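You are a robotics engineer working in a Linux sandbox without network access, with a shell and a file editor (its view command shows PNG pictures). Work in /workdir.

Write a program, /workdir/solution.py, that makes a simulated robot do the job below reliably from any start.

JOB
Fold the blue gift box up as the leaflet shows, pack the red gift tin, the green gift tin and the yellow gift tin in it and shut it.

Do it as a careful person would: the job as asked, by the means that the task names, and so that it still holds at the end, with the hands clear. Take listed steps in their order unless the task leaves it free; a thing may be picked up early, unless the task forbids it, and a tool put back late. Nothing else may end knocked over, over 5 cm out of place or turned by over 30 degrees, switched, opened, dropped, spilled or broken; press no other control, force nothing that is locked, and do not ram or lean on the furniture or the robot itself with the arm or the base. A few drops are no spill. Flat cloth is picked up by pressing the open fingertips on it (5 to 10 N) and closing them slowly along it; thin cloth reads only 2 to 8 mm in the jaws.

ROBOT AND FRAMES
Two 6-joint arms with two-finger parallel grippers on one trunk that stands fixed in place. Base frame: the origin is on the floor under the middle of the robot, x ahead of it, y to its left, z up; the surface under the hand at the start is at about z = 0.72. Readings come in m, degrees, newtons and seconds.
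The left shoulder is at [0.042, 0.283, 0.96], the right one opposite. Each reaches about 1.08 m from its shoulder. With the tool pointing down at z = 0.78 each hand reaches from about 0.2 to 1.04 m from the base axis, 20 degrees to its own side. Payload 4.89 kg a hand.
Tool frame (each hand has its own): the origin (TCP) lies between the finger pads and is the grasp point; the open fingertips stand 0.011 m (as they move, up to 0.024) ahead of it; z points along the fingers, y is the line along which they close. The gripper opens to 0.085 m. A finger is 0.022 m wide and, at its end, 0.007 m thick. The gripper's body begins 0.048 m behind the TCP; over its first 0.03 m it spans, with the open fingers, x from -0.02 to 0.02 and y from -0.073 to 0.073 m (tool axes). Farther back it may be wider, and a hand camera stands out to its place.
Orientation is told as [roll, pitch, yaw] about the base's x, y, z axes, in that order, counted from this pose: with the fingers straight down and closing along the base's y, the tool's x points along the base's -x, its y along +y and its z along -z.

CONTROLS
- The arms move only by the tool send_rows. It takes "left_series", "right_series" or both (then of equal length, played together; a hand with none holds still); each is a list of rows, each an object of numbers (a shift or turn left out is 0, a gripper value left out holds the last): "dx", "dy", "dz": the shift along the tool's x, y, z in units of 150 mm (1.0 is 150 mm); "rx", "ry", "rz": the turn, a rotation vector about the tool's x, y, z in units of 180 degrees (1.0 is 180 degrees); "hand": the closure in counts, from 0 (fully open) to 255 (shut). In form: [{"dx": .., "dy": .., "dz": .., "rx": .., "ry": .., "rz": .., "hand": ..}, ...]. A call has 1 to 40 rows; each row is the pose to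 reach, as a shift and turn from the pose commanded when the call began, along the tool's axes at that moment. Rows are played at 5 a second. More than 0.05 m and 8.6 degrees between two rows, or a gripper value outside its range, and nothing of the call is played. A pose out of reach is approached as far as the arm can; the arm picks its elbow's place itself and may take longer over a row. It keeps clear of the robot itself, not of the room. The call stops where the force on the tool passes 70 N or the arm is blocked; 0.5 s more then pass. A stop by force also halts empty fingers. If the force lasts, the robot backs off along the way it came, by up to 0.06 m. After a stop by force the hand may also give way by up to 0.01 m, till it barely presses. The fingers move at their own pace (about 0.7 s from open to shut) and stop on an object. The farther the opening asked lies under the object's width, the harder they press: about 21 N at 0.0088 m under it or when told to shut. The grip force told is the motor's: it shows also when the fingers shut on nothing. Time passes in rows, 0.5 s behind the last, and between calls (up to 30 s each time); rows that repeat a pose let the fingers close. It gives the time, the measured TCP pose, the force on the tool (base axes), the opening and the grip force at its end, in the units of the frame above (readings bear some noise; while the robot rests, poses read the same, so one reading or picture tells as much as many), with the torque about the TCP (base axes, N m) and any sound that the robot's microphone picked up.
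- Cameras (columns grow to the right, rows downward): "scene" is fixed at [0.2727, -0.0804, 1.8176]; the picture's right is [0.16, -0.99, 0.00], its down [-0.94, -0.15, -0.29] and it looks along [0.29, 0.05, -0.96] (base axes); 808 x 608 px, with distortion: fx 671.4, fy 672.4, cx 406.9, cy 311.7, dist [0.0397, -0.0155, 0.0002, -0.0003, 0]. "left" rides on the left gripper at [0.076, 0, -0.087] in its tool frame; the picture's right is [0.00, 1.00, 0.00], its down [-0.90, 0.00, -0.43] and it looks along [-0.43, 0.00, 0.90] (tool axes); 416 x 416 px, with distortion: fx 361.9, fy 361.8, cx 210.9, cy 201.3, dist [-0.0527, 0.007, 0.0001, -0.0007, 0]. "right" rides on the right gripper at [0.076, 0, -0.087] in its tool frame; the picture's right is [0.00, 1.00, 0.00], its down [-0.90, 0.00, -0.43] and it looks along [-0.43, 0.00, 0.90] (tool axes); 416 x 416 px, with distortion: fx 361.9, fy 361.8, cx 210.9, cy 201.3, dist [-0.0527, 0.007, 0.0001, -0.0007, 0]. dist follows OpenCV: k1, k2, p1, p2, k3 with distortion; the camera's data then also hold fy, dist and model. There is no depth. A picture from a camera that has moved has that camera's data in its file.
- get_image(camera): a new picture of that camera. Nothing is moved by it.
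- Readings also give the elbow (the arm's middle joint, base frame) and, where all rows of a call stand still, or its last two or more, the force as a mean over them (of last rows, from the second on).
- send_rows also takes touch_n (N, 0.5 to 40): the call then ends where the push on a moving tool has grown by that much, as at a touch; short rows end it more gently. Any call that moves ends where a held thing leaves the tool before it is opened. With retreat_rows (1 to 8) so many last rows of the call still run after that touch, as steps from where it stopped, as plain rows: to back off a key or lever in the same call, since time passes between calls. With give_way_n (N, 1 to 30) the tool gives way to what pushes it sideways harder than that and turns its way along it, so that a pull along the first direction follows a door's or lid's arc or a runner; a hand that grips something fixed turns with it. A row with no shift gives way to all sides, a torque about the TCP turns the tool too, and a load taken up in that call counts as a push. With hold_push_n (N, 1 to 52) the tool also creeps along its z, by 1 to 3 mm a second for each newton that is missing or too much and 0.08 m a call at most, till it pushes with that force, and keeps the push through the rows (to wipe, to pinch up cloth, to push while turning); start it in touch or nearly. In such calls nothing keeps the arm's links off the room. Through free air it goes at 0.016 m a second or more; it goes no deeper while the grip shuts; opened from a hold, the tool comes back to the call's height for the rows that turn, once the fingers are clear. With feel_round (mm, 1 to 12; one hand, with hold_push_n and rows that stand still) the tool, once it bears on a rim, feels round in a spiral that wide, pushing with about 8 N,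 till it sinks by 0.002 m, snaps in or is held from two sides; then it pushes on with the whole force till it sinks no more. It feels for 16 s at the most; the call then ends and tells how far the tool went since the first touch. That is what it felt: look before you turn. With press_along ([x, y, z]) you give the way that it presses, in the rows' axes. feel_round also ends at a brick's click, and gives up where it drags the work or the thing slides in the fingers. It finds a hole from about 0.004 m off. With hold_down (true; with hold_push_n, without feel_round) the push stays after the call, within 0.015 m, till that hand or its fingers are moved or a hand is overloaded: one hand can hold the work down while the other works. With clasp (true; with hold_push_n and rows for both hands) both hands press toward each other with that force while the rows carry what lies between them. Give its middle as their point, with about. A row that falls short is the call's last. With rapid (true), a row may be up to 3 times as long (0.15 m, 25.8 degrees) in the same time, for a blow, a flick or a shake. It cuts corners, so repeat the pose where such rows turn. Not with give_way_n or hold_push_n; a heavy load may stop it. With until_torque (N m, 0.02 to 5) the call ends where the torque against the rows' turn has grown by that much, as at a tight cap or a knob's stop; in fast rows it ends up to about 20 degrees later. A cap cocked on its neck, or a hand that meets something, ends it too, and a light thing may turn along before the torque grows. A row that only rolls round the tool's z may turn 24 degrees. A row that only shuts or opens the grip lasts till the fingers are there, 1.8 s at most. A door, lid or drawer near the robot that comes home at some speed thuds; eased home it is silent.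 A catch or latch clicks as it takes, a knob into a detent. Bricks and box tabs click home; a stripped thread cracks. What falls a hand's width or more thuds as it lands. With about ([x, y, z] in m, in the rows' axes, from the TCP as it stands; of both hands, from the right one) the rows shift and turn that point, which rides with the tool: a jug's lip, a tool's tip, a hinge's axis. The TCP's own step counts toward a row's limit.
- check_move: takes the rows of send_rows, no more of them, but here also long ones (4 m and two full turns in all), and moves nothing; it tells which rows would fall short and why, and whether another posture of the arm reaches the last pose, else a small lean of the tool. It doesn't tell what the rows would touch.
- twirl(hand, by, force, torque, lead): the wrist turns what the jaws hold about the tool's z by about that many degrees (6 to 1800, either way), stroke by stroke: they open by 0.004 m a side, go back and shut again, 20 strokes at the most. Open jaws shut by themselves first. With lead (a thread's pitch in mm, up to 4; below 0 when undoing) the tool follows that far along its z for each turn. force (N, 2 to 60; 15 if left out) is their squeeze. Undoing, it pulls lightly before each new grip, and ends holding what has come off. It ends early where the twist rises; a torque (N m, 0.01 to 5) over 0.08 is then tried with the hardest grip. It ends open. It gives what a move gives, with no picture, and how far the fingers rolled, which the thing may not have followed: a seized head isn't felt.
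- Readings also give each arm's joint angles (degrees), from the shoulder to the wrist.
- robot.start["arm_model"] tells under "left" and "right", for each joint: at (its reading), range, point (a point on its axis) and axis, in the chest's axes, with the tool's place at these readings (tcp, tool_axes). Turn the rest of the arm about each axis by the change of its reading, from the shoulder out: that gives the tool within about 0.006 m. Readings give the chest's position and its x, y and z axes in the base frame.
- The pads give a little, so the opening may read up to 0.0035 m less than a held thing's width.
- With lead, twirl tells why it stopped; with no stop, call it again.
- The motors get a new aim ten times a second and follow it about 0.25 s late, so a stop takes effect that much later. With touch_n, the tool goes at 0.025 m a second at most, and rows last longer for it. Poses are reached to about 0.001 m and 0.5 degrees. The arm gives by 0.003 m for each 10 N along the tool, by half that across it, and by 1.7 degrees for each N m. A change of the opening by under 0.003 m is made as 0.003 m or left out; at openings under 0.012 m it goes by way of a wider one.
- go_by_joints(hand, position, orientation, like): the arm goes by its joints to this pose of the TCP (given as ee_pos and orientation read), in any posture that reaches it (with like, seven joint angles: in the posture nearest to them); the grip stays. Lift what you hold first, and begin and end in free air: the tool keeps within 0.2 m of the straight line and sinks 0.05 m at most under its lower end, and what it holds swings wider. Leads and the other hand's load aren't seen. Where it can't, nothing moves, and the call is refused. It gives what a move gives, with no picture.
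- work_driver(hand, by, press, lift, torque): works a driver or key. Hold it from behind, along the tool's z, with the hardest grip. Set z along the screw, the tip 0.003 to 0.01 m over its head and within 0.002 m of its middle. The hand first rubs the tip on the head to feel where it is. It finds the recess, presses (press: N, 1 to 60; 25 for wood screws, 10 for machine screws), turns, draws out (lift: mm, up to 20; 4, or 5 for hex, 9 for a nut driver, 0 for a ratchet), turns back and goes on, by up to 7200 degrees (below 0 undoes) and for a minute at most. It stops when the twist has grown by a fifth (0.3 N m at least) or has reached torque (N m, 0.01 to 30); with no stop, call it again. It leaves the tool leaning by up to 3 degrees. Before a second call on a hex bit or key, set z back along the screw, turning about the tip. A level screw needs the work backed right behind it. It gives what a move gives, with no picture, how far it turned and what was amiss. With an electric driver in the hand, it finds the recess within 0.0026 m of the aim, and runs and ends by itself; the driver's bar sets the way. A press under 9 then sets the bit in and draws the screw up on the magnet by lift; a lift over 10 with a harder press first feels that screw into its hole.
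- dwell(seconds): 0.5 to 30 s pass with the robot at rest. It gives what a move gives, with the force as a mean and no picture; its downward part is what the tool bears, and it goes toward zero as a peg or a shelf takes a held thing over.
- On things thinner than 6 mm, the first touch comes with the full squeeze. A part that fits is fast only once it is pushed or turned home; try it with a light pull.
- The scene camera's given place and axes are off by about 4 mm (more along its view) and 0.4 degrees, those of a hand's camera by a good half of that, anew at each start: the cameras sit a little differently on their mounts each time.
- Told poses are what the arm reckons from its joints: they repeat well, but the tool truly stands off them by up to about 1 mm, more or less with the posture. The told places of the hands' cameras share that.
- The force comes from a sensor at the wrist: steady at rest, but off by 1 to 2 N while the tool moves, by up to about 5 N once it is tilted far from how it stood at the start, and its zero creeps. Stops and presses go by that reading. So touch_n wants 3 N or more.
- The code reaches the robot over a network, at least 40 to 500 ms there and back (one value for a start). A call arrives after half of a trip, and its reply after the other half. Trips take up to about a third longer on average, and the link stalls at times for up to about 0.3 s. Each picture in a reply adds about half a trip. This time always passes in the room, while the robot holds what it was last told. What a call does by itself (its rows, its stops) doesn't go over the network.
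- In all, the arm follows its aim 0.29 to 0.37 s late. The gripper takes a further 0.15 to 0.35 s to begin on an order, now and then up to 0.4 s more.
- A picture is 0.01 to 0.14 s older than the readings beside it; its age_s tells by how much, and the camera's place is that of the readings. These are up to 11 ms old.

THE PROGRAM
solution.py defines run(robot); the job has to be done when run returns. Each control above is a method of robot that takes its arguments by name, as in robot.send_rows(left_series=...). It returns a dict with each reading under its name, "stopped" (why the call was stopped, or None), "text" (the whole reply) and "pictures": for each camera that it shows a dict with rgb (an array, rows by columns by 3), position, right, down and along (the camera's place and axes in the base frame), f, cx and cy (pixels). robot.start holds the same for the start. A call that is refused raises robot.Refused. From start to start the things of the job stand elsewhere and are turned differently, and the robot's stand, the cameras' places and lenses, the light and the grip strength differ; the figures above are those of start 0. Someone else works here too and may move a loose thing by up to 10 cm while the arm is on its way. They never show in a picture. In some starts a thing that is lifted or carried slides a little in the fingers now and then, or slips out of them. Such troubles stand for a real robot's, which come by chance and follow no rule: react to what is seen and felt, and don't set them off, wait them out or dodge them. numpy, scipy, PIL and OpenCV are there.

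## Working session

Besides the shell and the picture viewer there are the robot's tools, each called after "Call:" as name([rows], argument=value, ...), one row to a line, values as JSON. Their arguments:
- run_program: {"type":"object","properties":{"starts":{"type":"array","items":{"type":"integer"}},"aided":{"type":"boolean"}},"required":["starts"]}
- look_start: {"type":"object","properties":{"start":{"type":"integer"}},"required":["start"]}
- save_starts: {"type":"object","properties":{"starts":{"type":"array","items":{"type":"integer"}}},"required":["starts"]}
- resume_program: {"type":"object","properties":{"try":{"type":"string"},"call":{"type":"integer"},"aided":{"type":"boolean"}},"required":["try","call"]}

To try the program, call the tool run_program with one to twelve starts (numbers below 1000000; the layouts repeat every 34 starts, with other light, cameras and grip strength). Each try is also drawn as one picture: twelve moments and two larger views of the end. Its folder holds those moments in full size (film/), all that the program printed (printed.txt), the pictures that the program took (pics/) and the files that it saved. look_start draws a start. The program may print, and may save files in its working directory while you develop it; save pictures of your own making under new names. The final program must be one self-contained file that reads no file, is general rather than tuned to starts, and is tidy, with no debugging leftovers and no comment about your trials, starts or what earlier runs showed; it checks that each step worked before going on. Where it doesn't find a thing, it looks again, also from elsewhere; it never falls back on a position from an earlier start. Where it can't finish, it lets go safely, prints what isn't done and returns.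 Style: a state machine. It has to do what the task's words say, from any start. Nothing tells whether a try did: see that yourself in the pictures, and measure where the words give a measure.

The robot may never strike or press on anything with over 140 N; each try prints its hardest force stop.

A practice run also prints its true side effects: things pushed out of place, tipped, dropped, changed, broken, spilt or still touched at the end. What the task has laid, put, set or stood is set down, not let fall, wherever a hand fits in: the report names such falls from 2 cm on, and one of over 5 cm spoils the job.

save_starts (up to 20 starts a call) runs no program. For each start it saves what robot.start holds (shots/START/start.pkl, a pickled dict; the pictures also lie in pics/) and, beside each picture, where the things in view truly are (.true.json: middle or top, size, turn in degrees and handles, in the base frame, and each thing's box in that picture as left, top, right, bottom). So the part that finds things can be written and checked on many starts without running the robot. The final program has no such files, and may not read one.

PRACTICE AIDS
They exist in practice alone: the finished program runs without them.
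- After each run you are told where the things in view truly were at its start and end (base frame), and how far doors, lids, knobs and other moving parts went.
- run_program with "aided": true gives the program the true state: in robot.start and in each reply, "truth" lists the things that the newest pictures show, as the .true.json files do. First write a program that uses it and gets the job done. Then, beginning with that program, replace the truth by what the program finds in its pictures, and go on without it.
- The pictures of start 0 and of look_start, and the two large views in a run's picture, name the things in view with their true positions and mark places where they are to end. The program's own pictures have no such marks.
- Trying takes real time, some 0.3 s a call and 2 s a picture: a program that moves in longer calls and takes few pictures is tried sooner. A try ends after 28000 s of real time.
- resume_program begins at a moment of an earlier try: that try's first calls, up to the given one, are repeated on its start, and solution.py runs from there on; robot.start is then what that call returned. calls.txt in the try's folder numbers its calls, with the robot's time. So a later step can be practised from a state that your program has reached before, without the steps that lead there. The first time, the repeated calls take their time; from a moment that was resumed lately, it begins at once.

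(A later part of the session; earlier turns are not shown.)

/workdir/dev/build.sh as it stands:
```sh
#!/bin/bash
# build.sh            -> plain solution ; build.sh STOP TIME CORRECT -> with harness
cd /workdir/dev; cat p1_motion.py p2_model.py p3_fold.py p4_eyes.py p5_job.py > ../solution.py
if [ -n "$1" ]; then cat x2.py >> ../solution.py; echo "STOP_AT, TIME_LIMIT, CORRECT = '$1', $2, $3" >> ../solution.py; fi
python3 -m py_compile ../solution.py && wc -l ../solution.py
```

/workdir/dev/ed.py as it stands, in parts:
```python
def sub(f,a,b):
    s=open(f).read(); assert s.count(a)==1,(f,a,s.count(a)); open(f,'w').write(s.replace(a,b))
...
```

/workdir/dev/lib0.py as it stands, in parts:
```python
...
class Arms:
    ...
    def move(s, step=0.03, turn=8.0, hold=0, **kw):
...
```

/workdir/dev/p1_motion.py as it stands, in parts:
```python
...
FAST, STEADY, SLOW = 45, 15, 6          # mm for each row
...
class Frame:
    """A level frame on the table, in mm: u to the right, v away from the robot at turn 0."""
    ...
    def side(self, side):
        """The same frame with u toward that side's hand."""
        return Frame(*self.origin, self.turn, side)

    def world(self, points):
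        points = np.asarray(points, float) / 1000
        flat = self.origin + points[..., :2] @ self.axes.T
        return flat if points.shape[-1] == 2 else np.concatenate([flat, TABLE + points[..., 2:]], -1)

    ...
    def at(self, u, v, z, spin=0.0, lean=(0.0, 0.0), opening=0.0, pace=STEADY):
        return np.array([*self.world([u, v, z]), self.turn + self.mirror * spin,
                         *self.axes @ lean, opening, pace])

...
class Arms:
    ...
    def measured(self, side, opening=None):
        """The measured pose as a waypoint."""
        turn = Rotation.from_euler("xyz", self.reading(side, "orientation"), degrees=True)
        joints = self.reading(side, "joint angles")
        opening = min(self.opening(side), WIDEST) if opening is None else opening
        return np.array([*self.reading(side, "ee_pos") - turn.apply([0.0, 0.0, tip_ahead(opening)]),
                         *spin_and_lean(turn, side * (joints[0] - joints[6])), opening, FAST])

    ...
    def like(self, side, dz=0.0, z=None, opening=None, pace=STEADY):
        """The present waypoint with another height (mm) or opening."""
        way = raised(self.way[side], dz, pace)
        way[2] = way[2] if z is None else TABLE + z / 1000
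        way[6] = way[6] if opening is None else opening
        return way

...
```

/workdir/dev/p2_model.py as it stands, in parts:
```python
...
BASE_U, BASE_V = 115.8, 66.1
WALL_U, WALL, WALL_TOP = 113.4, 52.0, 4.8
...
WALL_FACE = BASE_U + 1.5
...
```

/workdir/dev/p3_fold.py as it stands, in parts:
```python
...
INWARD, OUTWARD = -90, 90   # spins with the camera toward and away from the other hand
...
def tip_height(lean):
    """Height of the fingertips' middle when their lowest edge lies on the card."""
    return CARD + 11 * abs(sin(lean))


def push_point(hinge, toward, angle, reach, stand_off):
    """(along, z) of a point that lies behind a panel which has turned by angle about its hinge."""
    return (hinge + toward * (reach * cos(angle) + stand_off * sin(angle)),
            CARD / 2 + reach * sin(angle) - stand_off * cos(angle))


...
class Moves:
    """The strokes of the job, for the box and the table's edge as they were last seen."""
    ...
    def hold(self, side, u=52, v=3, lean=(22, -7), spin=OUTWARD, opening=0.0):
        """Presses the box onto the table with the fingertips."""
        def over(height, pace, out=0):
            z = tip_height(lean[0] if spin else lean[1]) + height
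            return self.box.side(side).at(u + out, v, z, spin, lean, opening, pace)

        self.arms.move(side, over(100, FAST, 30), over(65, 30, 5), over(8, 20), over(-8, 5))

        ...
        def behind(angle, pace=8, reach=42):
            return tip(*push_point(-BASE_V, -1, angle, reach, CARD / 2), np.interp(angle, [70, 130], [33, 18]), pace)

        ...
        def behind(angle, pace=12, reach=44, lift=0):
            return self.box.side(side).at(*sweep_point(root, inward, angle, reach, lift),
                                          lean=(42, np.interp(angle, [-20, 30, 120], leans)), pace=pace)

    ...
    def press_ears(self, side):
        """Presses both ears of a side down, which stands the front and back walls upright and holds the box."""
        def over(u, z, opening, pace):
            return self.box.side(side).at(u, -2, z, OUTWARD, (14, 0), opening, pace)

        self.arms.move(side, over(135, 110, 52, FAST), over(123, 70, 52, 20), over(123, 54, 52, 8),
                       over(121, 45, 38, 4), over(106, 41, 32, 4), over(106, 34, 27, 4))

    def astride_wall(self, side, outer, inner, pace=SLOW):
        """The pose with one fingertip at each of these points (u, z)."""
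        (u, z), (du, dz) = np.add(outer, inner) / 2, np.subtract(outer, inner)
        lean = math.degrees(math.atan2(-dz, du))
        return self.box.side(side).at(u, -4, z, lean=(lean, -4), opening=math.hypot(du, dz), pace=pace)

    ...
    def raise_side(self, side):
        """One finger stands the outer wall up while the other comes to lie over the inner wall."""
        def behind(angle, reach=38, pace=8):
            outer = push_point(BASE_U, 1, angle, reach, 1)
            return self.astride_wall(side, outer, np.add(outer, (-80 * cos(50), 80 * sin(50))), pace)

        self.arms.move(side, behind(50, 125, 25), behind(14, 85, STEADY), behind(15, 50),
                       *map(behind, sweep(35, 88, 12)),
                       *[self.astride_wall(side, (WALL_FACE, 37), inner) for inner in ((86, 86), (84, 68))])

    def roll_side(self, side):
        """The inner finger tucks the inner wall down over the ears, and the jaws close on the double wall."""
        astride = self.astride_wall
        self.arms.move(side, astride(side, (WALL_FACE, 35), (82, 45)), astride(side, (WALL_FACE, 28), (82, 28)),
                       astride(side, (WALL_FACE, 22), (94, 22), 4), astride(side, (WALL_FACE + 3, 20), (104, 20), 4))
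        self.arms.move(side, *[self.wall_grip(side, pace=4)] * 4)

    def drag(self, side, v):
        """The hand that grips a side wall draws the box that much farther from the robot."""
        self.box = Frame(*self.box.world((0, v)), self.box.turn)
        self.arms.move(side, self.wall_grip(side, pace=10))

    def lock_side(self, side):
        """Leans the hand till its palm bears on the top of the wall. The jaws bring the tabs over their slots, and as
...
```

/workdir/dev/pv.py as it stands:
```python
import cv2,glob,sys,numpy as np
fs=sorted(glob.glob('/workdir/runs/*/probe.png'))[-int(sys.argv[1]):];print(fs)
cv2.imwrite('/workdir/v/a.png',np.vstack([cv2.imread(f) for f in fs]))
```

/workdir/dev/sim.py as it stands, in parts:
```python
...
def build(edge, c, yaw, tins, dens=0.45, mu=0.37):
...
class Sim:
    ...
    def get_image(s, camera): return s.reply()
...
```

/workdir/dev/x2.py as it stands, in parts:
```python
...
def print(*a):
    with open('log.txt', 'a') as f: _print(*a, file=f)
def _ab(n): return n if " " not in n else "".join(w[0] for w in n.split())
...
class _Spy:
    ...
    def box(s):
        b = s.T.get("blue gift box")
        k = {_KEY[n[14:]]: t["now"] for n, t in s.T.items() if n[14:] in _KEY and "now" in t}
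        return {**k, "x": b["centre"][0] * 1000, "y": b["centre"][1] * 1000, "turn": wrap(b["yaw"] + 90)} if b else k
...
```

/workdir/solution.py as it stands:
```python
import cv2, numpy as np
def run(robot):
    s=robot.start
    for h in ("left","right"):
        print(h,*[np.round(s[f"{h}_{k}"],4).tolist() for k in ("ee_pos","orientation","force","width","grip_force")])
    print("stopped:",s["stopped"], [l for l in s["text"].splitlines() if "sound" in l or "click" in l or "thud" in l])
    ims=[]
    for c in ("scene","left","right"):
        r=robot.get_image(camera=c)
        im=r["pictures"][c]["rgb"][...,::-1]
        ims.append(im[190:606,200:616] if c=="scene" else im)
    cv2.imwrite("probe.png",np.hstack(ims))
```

Call:
resume_program(try="052_start364", call=121)

```text
start 364: the program ran to its end; ended at 338 s after 3 calls; force stops 0; side effects: tin gift right side is still touched; tin gift right inner is still touched; picture: runs/059_start364/film.png
truly, at the start (base frame, m): blue gift box middle [0.707, -0.136, 0.721], turned -90.0 degrees; red gift tin middle [0.678, -0.33, 0.733], turned -171.0 degrees; blue gift box inside top [0.711, -0.136, 0.722], turned -90.0 degrees; green gift tin middle [0.951, -0.482, 0.731], turned 57.0 degrees; yellow gift tin middle [0.797, 0.245, 0.731], turned 170.0 degrees; blue gift box right front ear middle [0.615, -0.278, 0.721], turned to 0.0 degrees (shut 90.0, open 0.0); blue gift box right inner wall middle [0.705, -0.334, 0.721], turned to 0.0 degrees (shut 90.0, open 0.0); blue gift box right wall top middle [0.705, -0.306, 0.721], turned to 0.0 degrees (shut 90.0, open 0.0); blue gift box right outer wall middle [0.706, -0.278, 0.721], turned to -0.0 degrees (shut 90.0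, open 0.0); blue gift box front wall middle [0.615, -0.135, 0.721], turned to 0.0 degrees (shut 90.0, open 0.0); blue gift box left front ear middle [0.618, 0.008, 0.721], turned to 0.0 degrees (shut 90.0, open 0.0); blue gift box left inner wall middle [0.709, 0.062, 0.721], turned to -0.0 degrees (shut 90.0, open 0.0); blue gift box right back ear middle [0.796, -0.279, 0.721], turned to 0.0 degrees (shut 90.0, open 0.0); blue gift box left wall top middle [0.708, 0.034, 0.721], turned to -0.0 degrees (shut 90.0, open 0.0); blue gift box left outer wall middle [0.708, 0.006, 0.721], turned to 0.0 degrees (shut 90.0, open 0.0); blue gift box back wall middle [0.799, -0.137, 0.721], turned to -0.0 degrees (shut 90.0, open 0.0)
truly, at the end (base frame, m): blue gift box middle [0.636, 0.01, 0.724], turned -92.0 degrees; red gift tin middle [0.681, -0.445, 0.731], turned -171.0 degrees; blue gift box inside top [0.64, 0.01, 0.725], turned -92.0 degrees; green gift tin middle [0.951, -0.482, 0.731], turned 57.0 degrees; yellow gift tin middle [0.781, 0.246, 0.731], turned 129.0 degrees; blue gift box right inner wall middle [0.632, -0.11, 0.785], turned to 105.4 degrees (shut 90.0, open 0.0); blue gift box right wall top middle [0.631, -0.132, 0.774], turned to -7.1 degrees (shut 90.0, open 0.0); blue gift box right outer wall middle [0.631, -0.118, 0.749], turned to 59.3 degrees (shut 90.0, open 0.0); blue gift box right front ear middle [0.587, -0.106, 0.758], turned to 79.7 degrees (shut 90.0, open 0.0); blue gift box left front ear middle [0.596, 0.134, 0.753], turned to 75.0 degrees (shut 90.0, open 0.0); blue gift box left back ear middle [0.688, 0.131, 0.754], turned to 73.2 degrees (shut 90.0, open 0.0); blue gift box right back ear middle [0.678, -0.11, 0.759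], turned to 77.5 degrees (shut 90.0, open 0.0); blue gift box left outer wall middle [0.641, 0.152, 0.722], turned to 0.6 degrees (shut 90.0, open 0.0); blue gift box left wall top middle [0.642, 0.181, 0.721], turned to 0.1 degrees (shut 90.0, open 0.0); blue gift box left inner wall middle [0.644, 0.208, 0.721], turned to -0.0 degrees (shut 90.0, open 0.0); blue gift box left lid wing middle [0.742, 0.135, 0.837], turned to 11.5 degrees (shut 90.0, open 0.0)
truly, parts that move: blue gift box right front ear turns from 90 (shut) to 0 (open) degrees: 0 at the start, 0 to 84.2 on the way, 79.7 at the end; blue gift box right inner wall turns from 90 (shut) to 0 (open) degrees: 0 at the start, 0 to 105.4 on the way, 105.4 at the end; blue gift box right wall top turns from 90 (shut) to 0 (open) degrees: 0 at the start, -10.4 to 17.1 on the way, -7.1 at the end; blue gift box right outer wall turns from 90 (shut) to 0 (open) degrees: -0 at the start, -0 to 72.4 on the way, 59.3 at the end; blue gift box front wall turns from 90 (shut) to 0 (open) degrees: 0 at the start, 0 to 75.2 on the way, 75.1 at the end; blue gift box left front ear turns from 90 (shut) to 0 (open) degrees: 0 at the start, 0 to 76.2 on the way, 75 at the end; blue gift box left inner wall turns from 90 (shut) to 0 (open) degrees: -0 at the start, -0 to -0 on the way, -0 at the end; blue gift box right back ear turns from 90 (shut) to 0 (open) degrees: 0 at the start, 0 to 82.5 on the way, 77.5 at the end
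left [0.6362, 0.1108, 0.7781] [0.1, -14.2, -92.7] [-0.1, -0.3, 0.0] 0.0268 0.1
right [0.6232, -0.1159, 0.7879] [43.0, -3.4, -4.1] [-2.4, -0.6, -1.9] 0.0528 23.6
stopped: None []
```

Call:
resume_program(try="052_start364", call=122)

```text
start 364: the program ran to its end; ended at 340 s after 3 calls; force stops 0; side effects: tin gift left back ear is still touched; tin gift right side is still touched; tin gift right inner is still touched; tin gift left front ear is still touched; picture: runs/060_start364/film.png
truly, at the start (base frame, m): blue gift box middle [0.707, -0.136, 0.721], turned -90.0 degrees; red gift tin middle [0.678, -0.33, 0.733], turned -171.0 degrees; blue gift box inside top [0.711, -0.136, 0.722], turned -90.0 degrees; green gift tin middle [0.951, -0.482, 0.731], turned 57.0 degrees; yellow gift tin middle [0.797, 0.245, 0.731], turned 170.0 degrees; blue gift box right front ear middle [0.615, -0.278, 0.721], turned to 0.0 degrees (shut 90.0, open 0.0); blue gift box right inner wall middle [0.705, -0.334, 0.721], turned to 0.0 degrees (shut 90.0, open 0.0); blue gift box right wall top middle [0.705, -0.306, 0.721], turned to 0.0 degrees (shut 90.0, open 0.0); blue gift box right outer wall middle [0.706, -0.278, 0.721], turned to -0.0 degrees (shut 90.0, open 0.0); blue gift box front wall middle [0.615, -0.135, 0.721], turned to 0.0 degrees (shut 90.0, open 0.0); blue gift box left front ear middle [0.618, 0.008, 0.721], turned to 0.0 degrees (shut 90.0, open 0.0); blue gift box left inner wall middle [0.709, 0.062, 0.721], turned to -0.0 degrees (shut 90.0, open 0.0); blue gift box right back ear middle [0.796, -0.279, 0.721], turned to 0.0 degrees (shut 90.0, open 0.0); blue gift box left wall top middle [0.708, 0.034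, 0.721], turned to -0.0 degrees (shut 90.0, open 0.0); blue gift box left outer wall middle [0.708, 0.006, 0.721], turned to 0.0 degrees (shut 90.0, open 0.0); blue gift box back wall middle [0.799, -0.137, 0.721], turned to -0.0 degrees (shut 90.0, open 0.0)
truly, at the end (base frame, m): blue gift box middle [0.637, -0.021, 0.721], turned -93.0 degrees; red gift tin middle [0.681, -0.445, 0.731], turned -171.0 degrees; blue gift box inside top [0.641, -0.021, 0.722], turned -93.0 degrees; green gift tin middle [0.951, -0.482, 0.731], turned 57.0 degrees; yellow gift tin middle [0.781, 0.246, 0.731], turned 129.0 degrees; blue gift box right inner wall middle [0.633, -0.108, 0.772], turned to 102.5 degrees (shut 90.0, open 0.0); blue gift box right wall top middle [0.632, -0.133, 0.775], turned to -3.8 degrees (shut 90.0, open 0.0); blue gift box right outer wall middle [0.632, -0.135, 0.747], turned to 93.5 degrees (shut 90.0, open 0.0); blue gift box right front ear middle [0.588, -0.117, 0.749], turned to 118.9 degrees (shut 90.0, open 0.0); blue gift box left front ear middle [0.599, 0.111, 0.749], turned to 57.0 degrees (shut 90.0, open 0.0); blue gift box left outer wall middle [0.645, 0.121, 0.721], turned to 0.9 degrees (shut 90.0, open 0.0); blue gift box left back ear middle [0.685, 0.102, 0.748], turned to 66.4 degrees (shut 90.0, open 0.0); blue gift box right back ear middle [0.681, -0.115, 0.747], turned to 136.9 degrees (shut 90.0, open 0.0); blue gift box left wall top middle [0.646, 0.149, 0.722], turned to 0.1 degrees (shut 90.0, open 0.0); blue gift box left inner wall middle [0.647, 0.177, 0.722], turned to 0.0 degrees (shut 90.0, open 0.0); blue gift box left lid wing middle [0.717, 0.102, 0.841], turned to 11.5 degrees (shut 90.0, open 0.0)
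truly, parts that move: blue gift box right front ear turns from 90 (shut) to 0 (open) degrees: 0 at the start, 0 to 119.4 on the way, 118.9 at the end; blue gift box right inner wall turns from 90 (shut) to 0 (open) degrees: 0 at the start, 0 to 105.2 on the way, 102.5 at the end; blue gift box right wall top turns from 90 (shut) to 0 (open) degrees: 0 at the start, -7.1 to 0 on the way, -3.8 at the end; blue gift box right outer wall turns from 90 (shut) to 0 (open) degrees: -0 at the start, -0 to 93.8 on the way, 93.5 at the end; blue gift box front wall turns from 90 (shut) to 0 (open) degrees: 0 at the start, 0 to 0 on the way, 0 at the end; blue gift box left front ear turns from 90 (shut) to 0 (open) degrees: 0 at the start, 0 to 75 on the way, 57 at the end; blue gift box left inner wall turns from 90 (shut) to 0 (open) degrees: -0 at the start, -0 to -0 on the way, 0 at the end; blue gift box right back ear turns from 90 (shut) to 0 (open) degrees: 0 at the start, 0 to 137.2 on the way, 136.9 at the end
left [0.6358, 0.111, 0.7784] [0.2, -14.3, -92.7] [-0.2, -0.4, 0.1] 0.0268 0.1
right [0.6247, -0.1084, 0.7752] [0.2, -4.6, -2.7] [-0.7, 8.9, 22.7] 0.0516 26.0
stopped: None []
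```

```bash
cd /workdir; cp dev/old/solution_052.py solution.py; python3 dev/pv.py 3
```

```text
['/workdir/runs/058_start364/probe.png', '/workdir/runs/059_start364/probe.png', '/workdir/runs/060_start364/probe.png']
```

View /workdir/v/a.png

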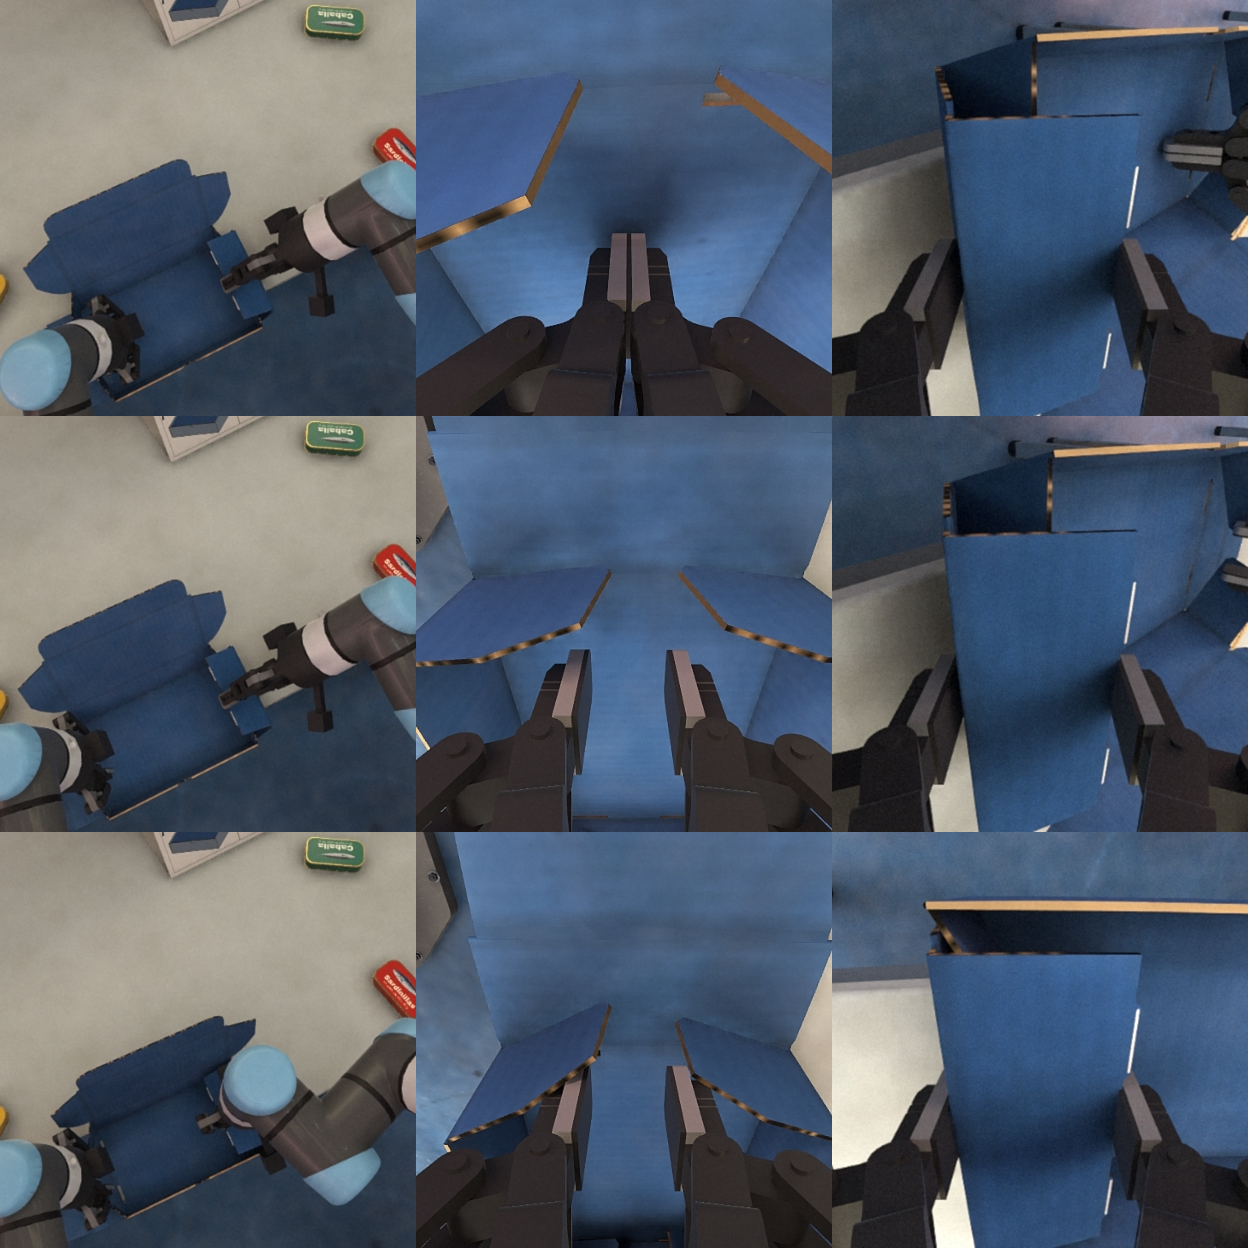

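```bash
cd /workdir; cat dev/mk.sh dev/e1.py; cat dev/x2.py; cat dev/res.py; cat dev/ed.py
```

```text
#!/bin/bash
# mk.sh OFF run start look
sed "s/OFF\]/$1]/" e1.py > e2.py
echo 'RESUME["known"].update(lid=-35, flap=73)' >> e2.py
CORRECT=False MORE=250 python3 res.py $2 $3 $4 shut none '{"shut_lid":(99,("scene",)),"press_lid":(99,("scene",))}' e2.py
_sl, _lbp = Moves.shut_lid, lid_by_print
_OFFS = [OFF]
def _sl2(s, lid):
    keep = s.box
    if _OFFS: s.box = Frame(*s.box.world((0, _OFFS.pop())), s.box.turn)
    try: _sl(s, lid)
    finally: s.box = keep
Moves.shut_lid = _sl2
def lid_by_print(p, k):
    a = _lbp(p, k); print("   print says", a); return a


# ======== development harness
import pickle as _pickle, time as _time
_KEY = {"front wall": "front", "back wall": "back", "lid": "lid", "tuck flap": "flap"}
for _s in ("left", "right"):
    _KEY.update({f"{_s} front ear": f"{_s} front ear", f"{_s} back ear": f"{_s} back ear", f"{_s} lid wing": f"{_s} wing",
                 f"{_s} outer wall": f"{_s} outer", f"{_s} wall top": f"{_s} top", f"{_s} inner wall": f"{_s} inner"})
_print = print
def print(*a):
    with open('log.txt', 'a') as f: _print(*a, file=f)
def _ab(n): return n if " " not in n else "".join(w[0] for w in n.split())
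class _End(Exception): pass
class _Spy:
    def __init__(s, robot):
        s._r, s.start, s.Refused, s.T, s.calls, s.t, s.most = robot, robot.start, robot.Refused, {}, 0, 0, 0
        s.take(robot.start); s.stroke = ""
        if RESUME: s.start = {**robot.start, "pictures": {c: robot.get_image(camera=c)["pictures"][c] for c in CAMERAS}}
    def take(s, rep):
        t = rep.get("truth") or []
        s.T.update({x["name"]: x for x in (t["things"] if isinstance(t, dict) else t)})
    def __getattr__(s, name):
        def call(**kw):
            rep = getattr(s._r, name)(**kw); s.calls += 1; s.t = rep.get("time", s.t)
            if name == "get_image": s.take(rep)
            else:
                s.most = max(s.most, *(np.linalg.norm(rep.get(h + "_force", 0)) for h in ("left", "right")))
                odd = [l for l in rep["text"].splitlines() if re.search("short|thud|click|slip|reach|clear of|crack|sound", l)]
                if rep["stopped"] or odd: print(f"    #{s.calls} {s.stroke} t={s.t:.0f}", str(rep['stopped'] or '').replace('; the commanded pose is now the measured one', '')[:120], *[l[:200] for l in odd])
            if s.t > TIME_LIMIT: raise _End("time")
            return rep
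        return call
    def box(s):
        b = s.T.get("blue gift box")
        k = {_KEY[n[14:]]: t["now"] for n, t in s.T.items() if n[14:] in _KEY and "now" in t}
        return {**k, "x": b["centre"][0] * 1000, "y": b["centre"][1] * 1000, "turn": wrap(b["yaw"] + 90)} if b else k
    def tin(s, c):
        t = s.T.get(c + " gift tin")
        return t and (t["centre"], t["yaw"], t.get("tilt"))
_LOG, _TINS = [], {}
def _pack(pictures):
    return [(p.camera, {**{k: v for k, v in p.data.items() if k != "rgb"}, "png": cv2.imencode(".png", p.data["rgb"])[1]}) for p in pictures]
_Job = Job
class Job(_Job):
    def __getattribute__(s, name):
        return object.__getattribute__(s, name)
    def look(s, pose=None, cameras=CAMERAS):
        s.robot.T = {}
        pictures = super().look(pose, cameras)
        s.entry = dict(call=s.robot.calls, t=s.robot.t, known=dict(s.known), truth=s.robot.T, pictures=_pack(pictures), state=s.now,
                       table=s.moves.table and (*s.moves.table.origin, s.moves.table.turn), args=getattr(s, "args", None), choices=s.choices, locked=list(s.locked), packed=list(s.packed),
                       ways={k: v.copy() for k, v in s.arms.way.items()}, reply={k: v for k, v in s.arms.reply.items() if k.startswith(("left_", "right_"))})
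        with open(f"look_{len(_LOG):03d}.pkl", "wb") as f: _pickle.dump(s.entry, f)
        _LOG.append(0)
        return pictures
    def compare(s, tag, t0):
        true = s.robot.box(); err = {k: wrap(s.known[k] - v) for k, v in true.items()}
        bad = {k: e for k, e in err.items() if abs(e) > (2.5 if k in "xy" else 1 if k == "turn" else 8)}
        old = getattr(s, "old", {}); s.old = {**old, **true}
        if true:
            found, in_view = support(s.pictures, s.known)
            print(f"  L{len(_LOG) - 1} {tag} {_time.process_time() - t0:.0f}s sup {found:.0f}/{in_view} err", *[f"{err.get(k, 99):.1f}" for k in POSE_SPREAD], "|",
                  *[f"{_ab(k)}={v:.0f}" for k, v in true.items() if abs(v - old.get(k, 0)) > 2.5], *(["| MISS"] + [f"{_ab(k)}{e:+.0f}" for k, e in bad.items()] if bad else []))
        if CORRECT and any(abs(e) > (6 if k in "xy" else 3 if k == "turn" else 12) for k, e in err.items()):
            s.believe({**s.known, **true})
    def follow(s):
        t0 = _time.process_time(); s.args = ()
        try: super().follow()
        finally: s.args = None
        s.compare("follow", t0)
    def survey(s):
        t0 = _time.process_time(); state = super().survey()
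        if s.moves.box: s.compare("survey", t0); print("  table", s.moves.table.origin.round(4), round(s.moves.table.turn, 1))
        return state
    def sight_tin(s, colour, *args):
        tin = super().sight_tin(colour, *args); true = s.robot.tin(colour)
        err = tin and true and (*((tin.origin - true[0][:2]) * 1000).round(1).tolist(), round(float(wrap(tin.turn - true[1], 180)), 1))
        was = _TINS.get(colour); _TINS[colour] = true or was
        moved = true and was and np.linalg.norm(np.subtract(true[0], was[0])) > 0.004
        if not tin or moved or (err and max(map(abs, err)) > 3): print(f"  L{len(_LOG) - 1} {colour}", true, "err", err, tin and s.moves.in_box(tin) and s.moves.box.local(tin.origin).round())
        return tin
    def run(s):
        s.now = "survey"
        for name in STATES:
            def wrapper(f=getattr(s, name), name=name):
                s.now = name
                if name == STOP_AT: raise _End(name)
                print(f"> {name} #{s.robot.calls} t={s.robot.t:.0f} F={s.robot.most:.0f}"); s.robot.most = 0
                return f()
            wrapper.__name__ = name; setattr(s, name, wrapper)
        if RESUME:
            s.believe(RESUME["known"]); s.moves.table = Frame(*RESUME["table"]); s.calibrated = True
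            s.locked, s.packed, s.pictures = RESUME["locked"], RESUME["packed"], None
            for side in HAND: s.arms.way[side][6] = 0
            s.survey = getattr(s, RESUME["state"])
        try: super().run()
        except _End as e: print("END", e, s.robot.t)
        print("cpu", round(_time.process_time())); _print(s.now, s.packed)
def run(robot):
    Job(_Spy(robot)).run()
STATES = "survey clear_tins slide calibrate raise_back fold_back fold_front fold_ears fold_side pack fold_wings fold_flap shut press_lid".split()
import sys as _sys
SNAP, RESUME, _go = {}, None, Arms.go
def _stroke():
    f = _sys._getframe(2)
    while f.f_code.co_name in ("go", "move", "_go2"): f = f.f_back
    return f.f_code.co_name
def _go2(s, paths, *a, **kw):
    name = s.robot.stroke = _stroke()
    if name not in SNAP or getattr(s, "inside", 0): return _go(s, paths, *a, **kw)
    every, cams = SNAP[name]; n = max(map(len, paths.values())); s.inside = 1
    try:
        for i in range(0, n, every):
            _go(s, {k: list(p[i:i + every]) or [p[-1]] for k, p in paths.items()}, *a, **kw)
            s.robot.T = {}; k = len(_SNAPS); _SNAPS.append(0)
            for c in cams: cv2.imwrite(f"snap_{k:03d}_{c}.png", s.robot.get_image(camera=c)["pictures"][c]["rgb"][..., ::-1])
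            true = s.robot.box(); old = getattr(s, "old", {}); s.old = {**old, **true}
            print(f"   S{k} {name}", *[f"{HAND[h][0]}F={s.reading(h, 'force').round().astype(int).tolist()} w={s.opening(h):.0f}" for h in paths],
                  *[f"{_ab(k)}={v:.0f}" for k, v in true.items() if abs(v - old.get(k, 999)) > 1])
    finally: s.inside = 0
Arms.go, _SNAPS = _go2, []
"""res.py run start look state stop 'SNAP dict' [extra file]: build a solution that resumes after that look"""
import sys, pickle, subprocess, os
r,s,i,state,stop,snap=sys.argv[1:7]; d=f"/workdir/runs/{int(r):03d}_start{s}"
e=pickle.load(open(f"{d}/look_{int(i):03d}.pkl","rb")); n=pickle.load(open(f"{d}/look_{int(i)+1:03d}.pkl","rb"))
R=dict(known={k:round(float(v),2) for k,v in n["known"].items()},table=[float(x) for x in n["table"]],locked=n["locked"],packed=n["packed"],state=state)
subprocess.run(["./build.sh",stop,str(n["t"]+int(os.environ.get("MORE",30))),os.environ.get("CORRECT","True")])
open("../solution.py","a").write(f"RESUME={R}\nSNAP={snap}\n"+(open(sys.argv[7]).read() if len(sys.argv)>7 else ""))
print("resume",os.path.basename(d),"call",e["call"],"t",e["t"])
def sub(f,a,b):
    s=open(f).read(); assert s.count(a)==1,(f,a,s.count(a)); open(f,'w').write(s.replace(a,b))
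def between(f,a,b,new):
    s=open(f).read(); i=s.index(a); j=s.index(b,i) if b else len(s); open(f,'w').write(s[:i]+new+s[j:])
```

```bash
cd /workdir/dev; cat > e7.py <<'EOF'
# experiment: resume right after crease_side (right side), replay raise/roll in pieces
def run(robot):
    spy = _Spy(robot); arms = Arms(spy); m = Moves(arms); side = SIDE
    way = arms.measured(side, 40); arms.way[side] = way
    u = sum([push_point(BASE_U, 1, 36, WALL, 0)[0], push_point(0, 1, (36 + 93) / 2, WALL_TOP, 0)[0], push_point(0, 1, 93, 75, 0)[0]])
    f = Frame(0, 0, way[3]).side(side)
    m.box = Frame(*(way[:2] - f.world((u, -8))), way[3])
    print("believed", m.box.origin.round(4), round(m.box.turn, 1))
    arms.way[-side] = m.box.side(-side).at(52, 3, tip_height(22) - 8, OUTWARD, (22, -7), 0, 5)
    m.box = Frame(*m.box.side(side).world((DU, DV)), m.box.turn)
    spy.get_image(camera="scene"); print({_ab(k): round(v, 1) for k, v in spy.box().items()})
    BODY(m, arms, side)
def BODY(m, arms, side):
    m.raise_side(side)
EOF
./build.sh none 9999 False; cat e7.py >> ../solution.py; echo 'SIDE, DU, DV = 1, 0, 0
SNAP={"raise_side":(1,("scene","right"))}' >> ../solution.py
```

```text
1563 ../solution.py
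```

Call:
resume_program(try="052_start364", call=118, aided=true)

```text
start 364: the program ran to its end; ended at 343 s after 34 calls; force stops 0; side effects: tin gift is still touched; tin gift right side is still touched; tin gift right inner is still touched; picture: runs/061_start364/film.png
truly, at the start (base frame, m): blue gift box middle [0.707, -0.136, 0.721], turned -90.0 degrees; red gift tin middle [0.678, -0.33, 0.733], turned -171.0 degrees; blue gift box inside top [0.711, -0.136, 0.722], turned -90.0 degrees; green gift tin middle [0.951, -0.482, 0.731], turned 57.0 degrees; yellow gift tin middle [0.797, 0.245, 0.731], turned 170.0 degrees; blue gift box right front ear middle [0.615, -0.278, 0.721], turned to 0.0 degrees (shut 90.0, open 0.0); blue gift box right inner wall middle [0.705, -0.334, 0.721], turned to 0.0 degrees (shut 90.0, open 0.0); blue gift box right wall top middle [0.705, -0.306, 0.721], turned to 0.0 degrees (shut 90.0, open 0.0); blue gift box right outer wall middle [0.706, -0.278, 0.721], turned to -0.0 degrees (shut 90.0, open 0.0); blue gift box front wall middle [0.615, -0.135, 0.721], turned to 0.0 degrees (shut 90.0, open 0.0); blue gift box left front ear middle [0.618, 0.008, 0.721], turned to 0.0 degrees (shut 90.0, open 0.0); blue gift box left inner wall middle [0.709, 0.062, 0.721], turned to -0.0 degrees (shut 90.0, open 0.0); blue gift box right back ear middle [0.796, -0.279, 0.721], turned to 0.0 degrees (shut 90.0, open 0.0); blue gift box left wall top middle [0.708, 0.034, 0.721], turned to -0.0 degrees (shut 90.0, open 0.0); blue gift box left outer wall middle [0.708, 0.006, 0.721], turned to 0.0 degrees (shut 90.0, open 0.0); blue gift box back wall middle [0.799, -0.137, 0.721], turned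 to -0.0 degrees (shut 90.0, open 0.0)
truly, at the end (base frame, m): blue gift box middle [0.635, 0.003, 0.722], turned -92.0 degrees; red gift tin middle [0.681, -0.445, 0.731], turned -171.0 degrees; blue gift box inside top [0.639, 0.003, 0.723], turned -92.0 degrees; green gift tin middle [0.951, -0.482, 0.731], turned 57.0 degrees; yellow gift tin middle [0.781, 0.246, 0.731], turned 129.0 degrees; blue gift box right inner wall middle [0.631, -0.111, 0.783], turned to 102.8 degrees (shut 90.0, open 0.0); blue gift box right wall top middle [0.63, -0.134, 0.772], turned to -10.6 degrees (shut 90.0, open 0.0); blue gift box right outer wall middle [0.631, -0.123, 0.746], turned to 67.9 degrees (shut 90.0, open 0.0); blue gift box right front ear middle [0.587, -0.113, 0.753], turned to 82.8 degrees (shut 90.0, open 0.0); blue gift box right back ear middle [0.678, -0.117, 0.755], turned to 80.8 degrees (shut 90.0, open 0.0); blue gift box left front ear middle [0.594, 0.125, 0.752], turned to 76.1 degrees (shut 90.0, open 0.0); blue gift box left back ear middle [0.687, 0.123, 0.754], turned to 73.2 degrees (shut 90.0, open 0.0); blue gift box left outer wall middle [0.64, 0.145, 0.721], turned to 0.3 degrees (shut 90.0, open 0.0); blue gift box front wall middle [0.562, 0.005, 0.746], turned to 75.2 degrees (shut 90.0, open 0.0); blue gift box back wall middle [0.71, 0.0, 0.746], turned to 69.5 degrees (shut 90.0, open 0.0); blue gift box left wall top middle [0.641, 0.173, 0.721], turned to 0.1 degrees (shut 90.0, open 0.0)
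truly, parts that move: blue gift box right front ear turns from 90 (shut) to 0 (open) degrees: 0 at the start, 0 to 88.7 on the way, 82.8 at the end; blue gift box right inner wall turns from 90 (shut) to 0 (open) degrees: 0 at the start, 0 to 102.8 on the way, 102.8 at the end; blue gift box right wall top turns from 90 (shut) to 0 (open) degrees: 0 at the start, -10.6 to 17.1 on the way, -10.6 at the end; blue gift box right outer wall turns from 90 (shut) to 0 (open) degrees: -0 at the start, -0 to 86.8 on the way, 67.9 at the end; blue gift box front wall turns from 90 (shut) to 0 (open) degrees: 0 at the start, 0 to 75.2 on the way, 75.2 at the end; blue gift box left front ear turns from 90 (shut) to 0 (open) degrees: 0 at the start, 0 to 76.2 on the way, 76.1 at the end; blue gift box left inner wall turns from 90 (shut) to 0 (open) degrees: -0 at the start, -0 to -0 on the way, -0 at the end; blue gift box right back ear turns from 90 (shut) to 0 (open) degrees: 0 at the start, 0 to 88.4 on the way, 80.8 at the end
```

```bash
cd /workdir; cat runs/061_start364/log.txt
```

```text
believed [ 0.634 -0.   ] -2.7
{'lfe': 76.2, 'ri': 49.2, 'lbe': 73.4, 'lo': 0.1, 'front': 75.2, 'back': 69.4, 'rt': 6.0, 'rfe': 77.3, 'ro': 33.8, 'rbe': 74.6, 'rw': 1.2, 'x': 634.0, 'y': -2.0, 'turn': -2.0}
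   S0 raise_side rF=[-2, -1, -3] w=80 lfe=76 lbe=73 ri=49 lo=0 front=75 back=69 rt=6 rfe=77 ro=34 rbe=75 rw=1 x=634 y=-2 turn=-2
   S1 raise_side rF=[-3, -1, -3] w=80 li=-0 lt=0
   S2 raise_side rF=[-2, -2, -3] w=80
   S3 raise_side rF=[-3, -2, -3] w=80 ro=36
   S4 raise_side rF=[-3, -2, -4] w=81 ro=45
   S5 raise_side rF=[-2, -2, -3] w=81 ro=55
   S6 raise_side rF=[-3, -2, -4] w=81 ro=67 rfe=82 rbe=80
   S7 raise_side rF=[-3, -3, -2] w=81 ro=76 rfe=85 rbe=84
   S8 raise_side rF=[-3, -3, -3] w=81 ro=87 rfe=89 rbe=88
   S9 raise_side rF=[-5, -10, -2] w=65 ri=80 rt=-10 ro=72 rfe=84 rbe=82 y=3
   S10 raise_side rF=[-3, -10, -2] w=55 ri=103 ro=68 rfe=83 rbe=81
```

```bash
cd /workdir/dev; python3 - <<'EOF'
from ed import *
sub("p3_fold.py","""                       *[self.astride_wall(side, (WALL_FACE, 37), inner) for inner in ((86, 86), (84, 68))])
""","""                       *[self.astride_wall(side, (WALL_FACE, 37), inner) for inner in past_edge])
""")
sub("p3_fold.py","""        self.arms.move(side, behind(50, 125, 25), behind(14, 85, STEADY), behind(15, 50),
""","""        past_edge = (87, 111), (87, 111), (96, 89), (96, 89), (84, 68)
        self.arms.move(side, behind(50, 125, 25), behind(14, 85, STEADY), behind(15, 50),
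""")
EOF
cat > mk7.sh <<'EOF'
#!/bin/bash
# mk7.sh SIDE DU DV SNAP
./build.sh none 9999 False; cat e7.py >> ../solution.py; cat >> ../solution.py <<EOT
SIDE, DU, DV = $1, $2, $3
SNAP=$4
def BODY(m, arms, side):
    m.raise_side(side)
    arms.move(-side, arms.like(-side, z=100))
    m.press_ears(-side)
    m.roll_side(side)
    arms.move(-side, arms.like(-side, z=100))
    m.drag(side, 62)
    m.hold(-side)
    print("lock", m.lock_side(side))
EOT
EOF
chmod +x mk7.sh; ./mk7.sh 1 0 0 '{"raise_side":(99,("scene",)),"press_ears":(99,("scene",)),"roll_side":(1,("scene",)),"drag":(9,("scene",))}'
```

```text
1564 ../solution.py
```

Call:
resume_program(try="052_start364", call=118, aided=true)

```text
start 364: the program crashed; ended at 394 s after 31 calls; force stops 1, the hardest at 89 N; side effects: tin gift is still touched; tin gift right roll is still touched; tin gift right inner is still touched; picture: runs/062_start364/film.png
truly, at the start (base frame, m): blue gift box middle [0.707, -0.136, 0.721], turned -90.0 degrees; red gift tin middle [0.678, -0.33, 0.733], turned -171.0 degrees; blue gift box inside top [0.711, -0.136, 0.722], turned -90.0 degrees; green gift tin middle [0.951, -0.482, 0.731], turned 57.0 degrees; yellow gift tin middle [0.797, 0.245, 0.731], turned 170.0 degrees; blue gift box right front ear middle [0.615, -0.278, 0.721], turned to 0.0 degrees (shut 90.0, open 0.0); blue gift box right inner wall middle [0.705, -0.334, 0.721], turned to 0.0 degrees (shut 90.0, open 0.0); blue gift box right wall top middle [0.705, -0.306, 0.721], turned to 0.0 degrees (shut 90.0, open 0.0); blue gift box right outer wall middle [0.706, -0.278, 0.721], turned to -0.0 degrees (shut 90.0, open 0.0); blue gift box front wall middle [0.615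, -0.135, 0.721], turned to 0.0 degrees (shut 90.0, open 0.0); blue gift box left front ear middle [0.618, 0.008, 0.721], turned to 0.0 degrees (shut 90.0, open 0.0); blue gift box left inner wall middle [0.709, 0.062, 0.721], turned to -0.0 degrees (shut 90.0, open 0.0); blue gift box right back ear middle [0.796, -0.279, 0.721], turned to 0.0 degrees (shut 90.0, open 0.0); blue gift box left wall top middle [0.708, 0.034, 0.721], turned to -0.0 degrees (shut 90.0, open 0.0); blue gift box left outer wall middle [0.708, 0.006, 0.721], turned to 0.0 degrees (shut 90.0, open 0.0); blue gift box back wall middle [0.799, -0.137, 0.721], turned to -0.0 degrees (shut 90.0, open 0.0)
truly, at the end (base frame, m): blue gift box middle [0.7, -0.007, 0.721], turned -90.0 degrees; red gift tin middle [0.681, -0.445, 0.731], turned -171.0 degrees; blue gift box inside top [0.704, -0.007, 0.722], turned -90.0 degrees; green gift tin middle [0.951, -0.482, 0.731], turned 57.0 degrees; yellow gift tin middle [0.781, 0.246, 0.731], turned 129.0 degrees; blue gift box right outer wall middle [0.7, -0.124, 0.747], turned to 88.5 degrees (shut 90.0, open 0.0); blue gift box right inner wall middle [0.7, -0.105, 0.752], turned to 57.8 degrees (shut 90.0, open 0.0); blue gift box right wall top middle [0.7, -0.122, 0.773], turned to 90.3 degrees (shut 90.0, open 0.0); blue gift box right front ear middle [0.661, -0.121, 0.748], turned to 89.4 degrees (shut 90.0, open 0.0); blue gift box left front ear middle [0.661, 0.114, 0.748], turned to 75.9 degrees (shut 90.0, open 0.0); blue gift box left back ear middle [0.741, 0.115, 0.748], turned to 72.9 degrees (shut 90.0, open 0.0); blue gift box left outer wall middle [0.7, 0.135, 0.721], turned to 0.0 degrees (shut 90.0, open 0.0); blue gift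 box front wall middle [0.632, -0.007, 0.747], turned to 85.0 degrees (shut 90.0, open 0.0); blue gift box back wall middle [0.768, -0.007, 0.747], turned to 84.8 degrees (shut 90.0, open 0.0); blue gift box right lid wing middle [0.776, -0.134, 0.841], turned to 1.1 degrees (shut 90.0, open 0.0); blue gift box left lid wing middle [0.773, 0.119, 0.841], turned to 11.5 degrees (shut 90.0, open 0.0)
truly, parts that move: blue gift box right front ear turns from 90 (shut) to 0 (open) degrees: 0 at the start, 0 to 116.3 on the way, 89.4 at the end; blue gift box right inner wall turns from 90 (shut) to 0 (open) degrees: 0 at the start, 0 to 98.8 on the way, 57.8 at the end; blue gift box right wall top turns from 90 (shut) to 0 (open) degrees: 0 at the start, 0 to 102.5 on the way, 90.3 at the end; blue gift box right outer wall turns from 90 (shut) to 0 (open) degrees: -0 at the start, -0 to 94 on the way, 88.5 at the end; blue gift box front wall turns from 90 (shut) to 0 (open) degrees: 0 at the start, 0 to 88.8 on the way, 85 at the end; blue gift box left front ear turns from 90 (shut) to 0 (open) degrees: 0 at the start, 0 to 76.4 on the way, 75.9 at the end; blue gift box left inner wall turns from 90 (shut) to 0 (open) degrees: -0 at the start, -0 to -0 on the way, -0 at the end; blue gift box right back ear turns from 90 (shut) to 0 (open) degrees: 0 at the start, 0 to 103.2 on the way, 89.4 at the end
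Traceback (most recent call last):
  File "solution.py", line 1576, in run
    BODY(m, arms, side)
    ~~~~^^^^^^^^^^^^^^^
  File "solution.py", line 1589, in BODY
    print("lock", m.lock_side(side))
                  ~~~~~~~~~~~^^^^^^
  File "solution.py", line 545, in lock_side
    arms.move(side, astride(20, 15, SLOW), *[astride(20)] * 5, astride(depth), astride(depth))
    ~~~~~~~~~^^^^^^^^^^^^^^^^^^^^^^^^^^^^^^^^^^^^^^^^^^^^^^^^^^^^^^^^^^^^^^^^^^^^^^^^^^^^^^^^^
  File "solution.py", line 194, in move
    return self.go({side: ways}, **options)
           ~~~~~~~^^^^^^^^^^^^^^^^^^^^^^^^^
  File "solution.py", line 1552, in _go2
    if name not in SNAP or getattr(s, "inside", 0): return _go(s, paths, *a, **kw)
                                                           ~~~^^^^^^^^^^^^^^^^^^^^
  File "solution.py", line 191, in go
    raise Setback(f"a move was stopped: {stopped}")
<run_path>.Setback: a move was stopped: stopped in row 18 (right hand): the force on the tool passed its limit at 89 N (the readings are from after the stop); the commanded pose is now the measured one
```

```bash
cd /workdir; cat runs/062_start364/log.txt
```

```text
believed [ 0.634 -0.   ] -2.7
{'lfe': 76.2, 'ri': 49.2, 'lbe': 73.4, 'lo': 0.1, 'front': 75.2, 'back': 69.4, 'rt': 6.0, 'rfe': 77.3, 'ro': 33.8, 'rbe': 74.6, 'rw': 1.2, 'x': 634.0, 'y': -2.0, 'turn': -2.0}
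   S0 raise_side rF=[-2, -2, 1] w=44 rt=7 ri=62 ro=93 rfe=102 rbe=101 lfe=76 lbe=73 lo=0 front=75 back=71 rw=1 x=634 y=-2 turn=-2
   S1 press_ears lF=[0, 0, 0] w=27 rt=8 ri=66 ro=87 rfe=89 rbe=91 lt=0 li=-0 lw=12 x=632 y=5 turn=0
   S2 roll_side rF=[-7, 8, 26] w=41 rt=4 ri=80 ro=94 rfe=116 rbe=103
   S3 roll_side rF=[0, -3, 11] w=43 rt=6 ri=85 rfe=110 x=635 y=-1
   S4 roll_side rF=[-1, 0, 10] w=39 rt=7 ri=87 ro=88 rfe=89 rbe=95
   S5 roll_side rF=[-1, 4, 12] w=38 ri=92 ro=84 rbe=89
   S6 roll_side rF=[0, 5, 12] w=38 ri=93 rbe=88
   S7 roll_side rF=[0, 3, 11] w=38
   S8 roll_side rF=[0, 2, 10] w=39
   S9 roll_side rF=[0, 2, 10] w=38
   S10 drag rF=[-4, 1, 8] w=38 ri=97 front=81 back=78 x=696 y=-5
    #27 lock_side t=366 stopped in row 13 (right hand): the held thing left the tool
    #31 lock_side t=394 stopped in row 18 (right hand): the force on the tool passed its limit at 89 N (the readings are from after the stop)
```

```bash
cd /workdir/dev; sed -i 's/    m.roll_side(side)$/    if ONLY: return\n    m.roll_side(side)\n    if arms.opening(side) > 12: return/; s/^SNAP=\$4/SNAP=$4\nONLY=${5:-0}/' mk7.sh; ./mk7.sh 1 0 0 '{"raise_side":(99,("scene",)),"BODY":(99,("scene",)),"press_ears":(1,("scene","left"))}' 1
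```

```text
1564 ../solution.py
```

Call:
resume_program(try="052_start364", call=118, aided=true)

```text
start 364: the program ran to its end; ended at 345 s after 23 calls; force stops 0; side effects: tin gift left front ear is still touched; tin gift right inner is still touched; picture: runs/063_start364/film.png
truly, at the start (base frame, m): blue gift box middle [0.707, -0.136, 0.721], turned -90.0 degrees; red gift tin middle [0.678, -0.33, 0.733], turned -171.0 degrees; blue gift box inside top [0.711, -0.136, 0.722], turned -90.0 degrees; green gift tin middle [0.951, -0.482, 0.731], turned 57.0 degrees; yellow gift tin middle [0.797, 0.245, 0.731], turned 170.0 degrees; blue gift box right front ear middle [0.615, -0.278, 0.721], turned to 0.0 degrees (shut 90.0, open 0.0); blue gift box right inner wall middle [0.705, -0.334, 0.721], turned to 0.0 degrees (shut 90.0, open 0.0); blue gift box right wall top middle [0.705, -0.306, 0.721], turned to 0.0 degrees (shut 90.0, open 0.0); blue gift box right outer wall middle [0.706, -0.278, 0.721], turned to -0.0 degrees (shut 90.0, open 0.0); blue gift box front wall middle [0.615, -0.135, 0.721], turned to 0.0 degrees (shut 90.0, open 0.0); blue gift box left front ear middle [0.618, 0.008, 0.721], turned to 0.0 degrees (shut 90.0, open 0.0); blue gift box left inner wall middle [0.709, 0.062, 0.721], turned to -0.0 degrees (shut 90.0, open 0.0); blue gift box right back ear middle [0.796, -0.279, 0.721], turned to 0.0 degrees (shut 90.0, open 0.0); blue gift box left wall top middle [0.708, 0.034, 0.721], turned to -0.0 degrees (shut 90.0, open 0.0); blue gift box left outer wall middle [0.708, 0.006, 0.721], turned to 0.0 degrees (shut 90.0, open 0.0); blue gift box back wall middle [0.799, -0.137, 0.721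], turned to -0.0 degrees (shut 90.0, open 0.0)
truly, at the end (base frame, m): blue gift box middle [0.632, 0.003, 0.721], turned -90.0 degrees; red gift tin middle [0.681, -0.445, 0.731], turned -171.0 degrees; blue gift box inside top [0.636, 0.003, 0.722], turned -90.0 degrees; green gift tin middle [0.951, -0.482, 0.731], turned 57.0 degrees; yellow gift tin middle [0.781, 0.246, 0.731], turned 129.0 degrees; blue gift box right wall top middle [0.632, -0.115, 0.775], turned to 8.4 degrees (shut 90.0, open 0.0); blue gift box right inner wall middle [0.632, -0.09, 0.786], turned to 66.0 degrees (shut 90.0, open 0.0); blue gift box right outer wall middle [0.632, -0.114, 0.747], turned to 87.5 degrees (shut 90.0, open 0.0); blue gift box right front ear middle [0.596, -0.111, 0.745], turned to 89.6 degrees (shut 90.0, open 0.0); blue gift box left back ear middle [0.679, 0.125, 0.753], turned to 73.3 degrees (shut 90.0, open 0.0); blue gift box left front ear middle [0.595, 0.116, 0.745], turned to 89.7 degrees (shut 90.0, open 0.0); blue gift box right back ear middle [0.678, -0.109, 0.754], turned to 92.3 degrees (shut 90.0, open 0.0); blue gift box left outer wall middle [0.631, 0.145, 0.721], turned to 1.0 degrees (shut 90.0, open 0.0); blue gift box left wall top middle [0.631, 0.173, 0.722], turned to 0.1 degrees (shut 90.0, open 0.0); blue gift box left inner wall middle [0.631, 0.201, 0.722], turned to -0.0 degrees (shut 90.0, open 0.0); blue gift box left lid wing middle [0.732, 0.13, 0.836], turned to 11.5 degrees (shut 90.0, open 0.0)
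truly, parts that move: blue gift box right front ear turns from 90 (shut) to 0 (open) degrees: 0 at the start, 0 to 102.2 on the way, 89.6 at the end; blue gift box right inner wall turns from 90 (shut) to 0 (open) degrees: 0 at the start, 0 to 97.3 on the way, 66 at the end; blue gift box right wall top turns from 90 (shut) to 0 (open) degrees: 0 at the start, 0 to 17.1 on the way, 8.4 at the end; blue gift box right outer wall turns from 90 (shut) to 0 (open) degrees: -0 at the start, -0 to 93.4 on the way, 87.5 at the end; blue gift box front wall turns from 90 (shut) to 0 (open) degrees: 0 at the start, 0 to 75.2 on the way, 75 at the end; blue gift box left front ear turns from 90 (shut) to 0 (open) degrees: 0 at the start, 0 to 90.3 on the way, 89.7 at the end; blue gift box left inner wall turns from 90 (shut) to 0 (open) degrees: -0 at the start, -0 to -0 on the way, -0 at the end; blue gift box right back ear turns from 90 (shut) to 0 (open) degrees: 0 at the start, 0 to 101.1 on the way, 92.3 at the end
```

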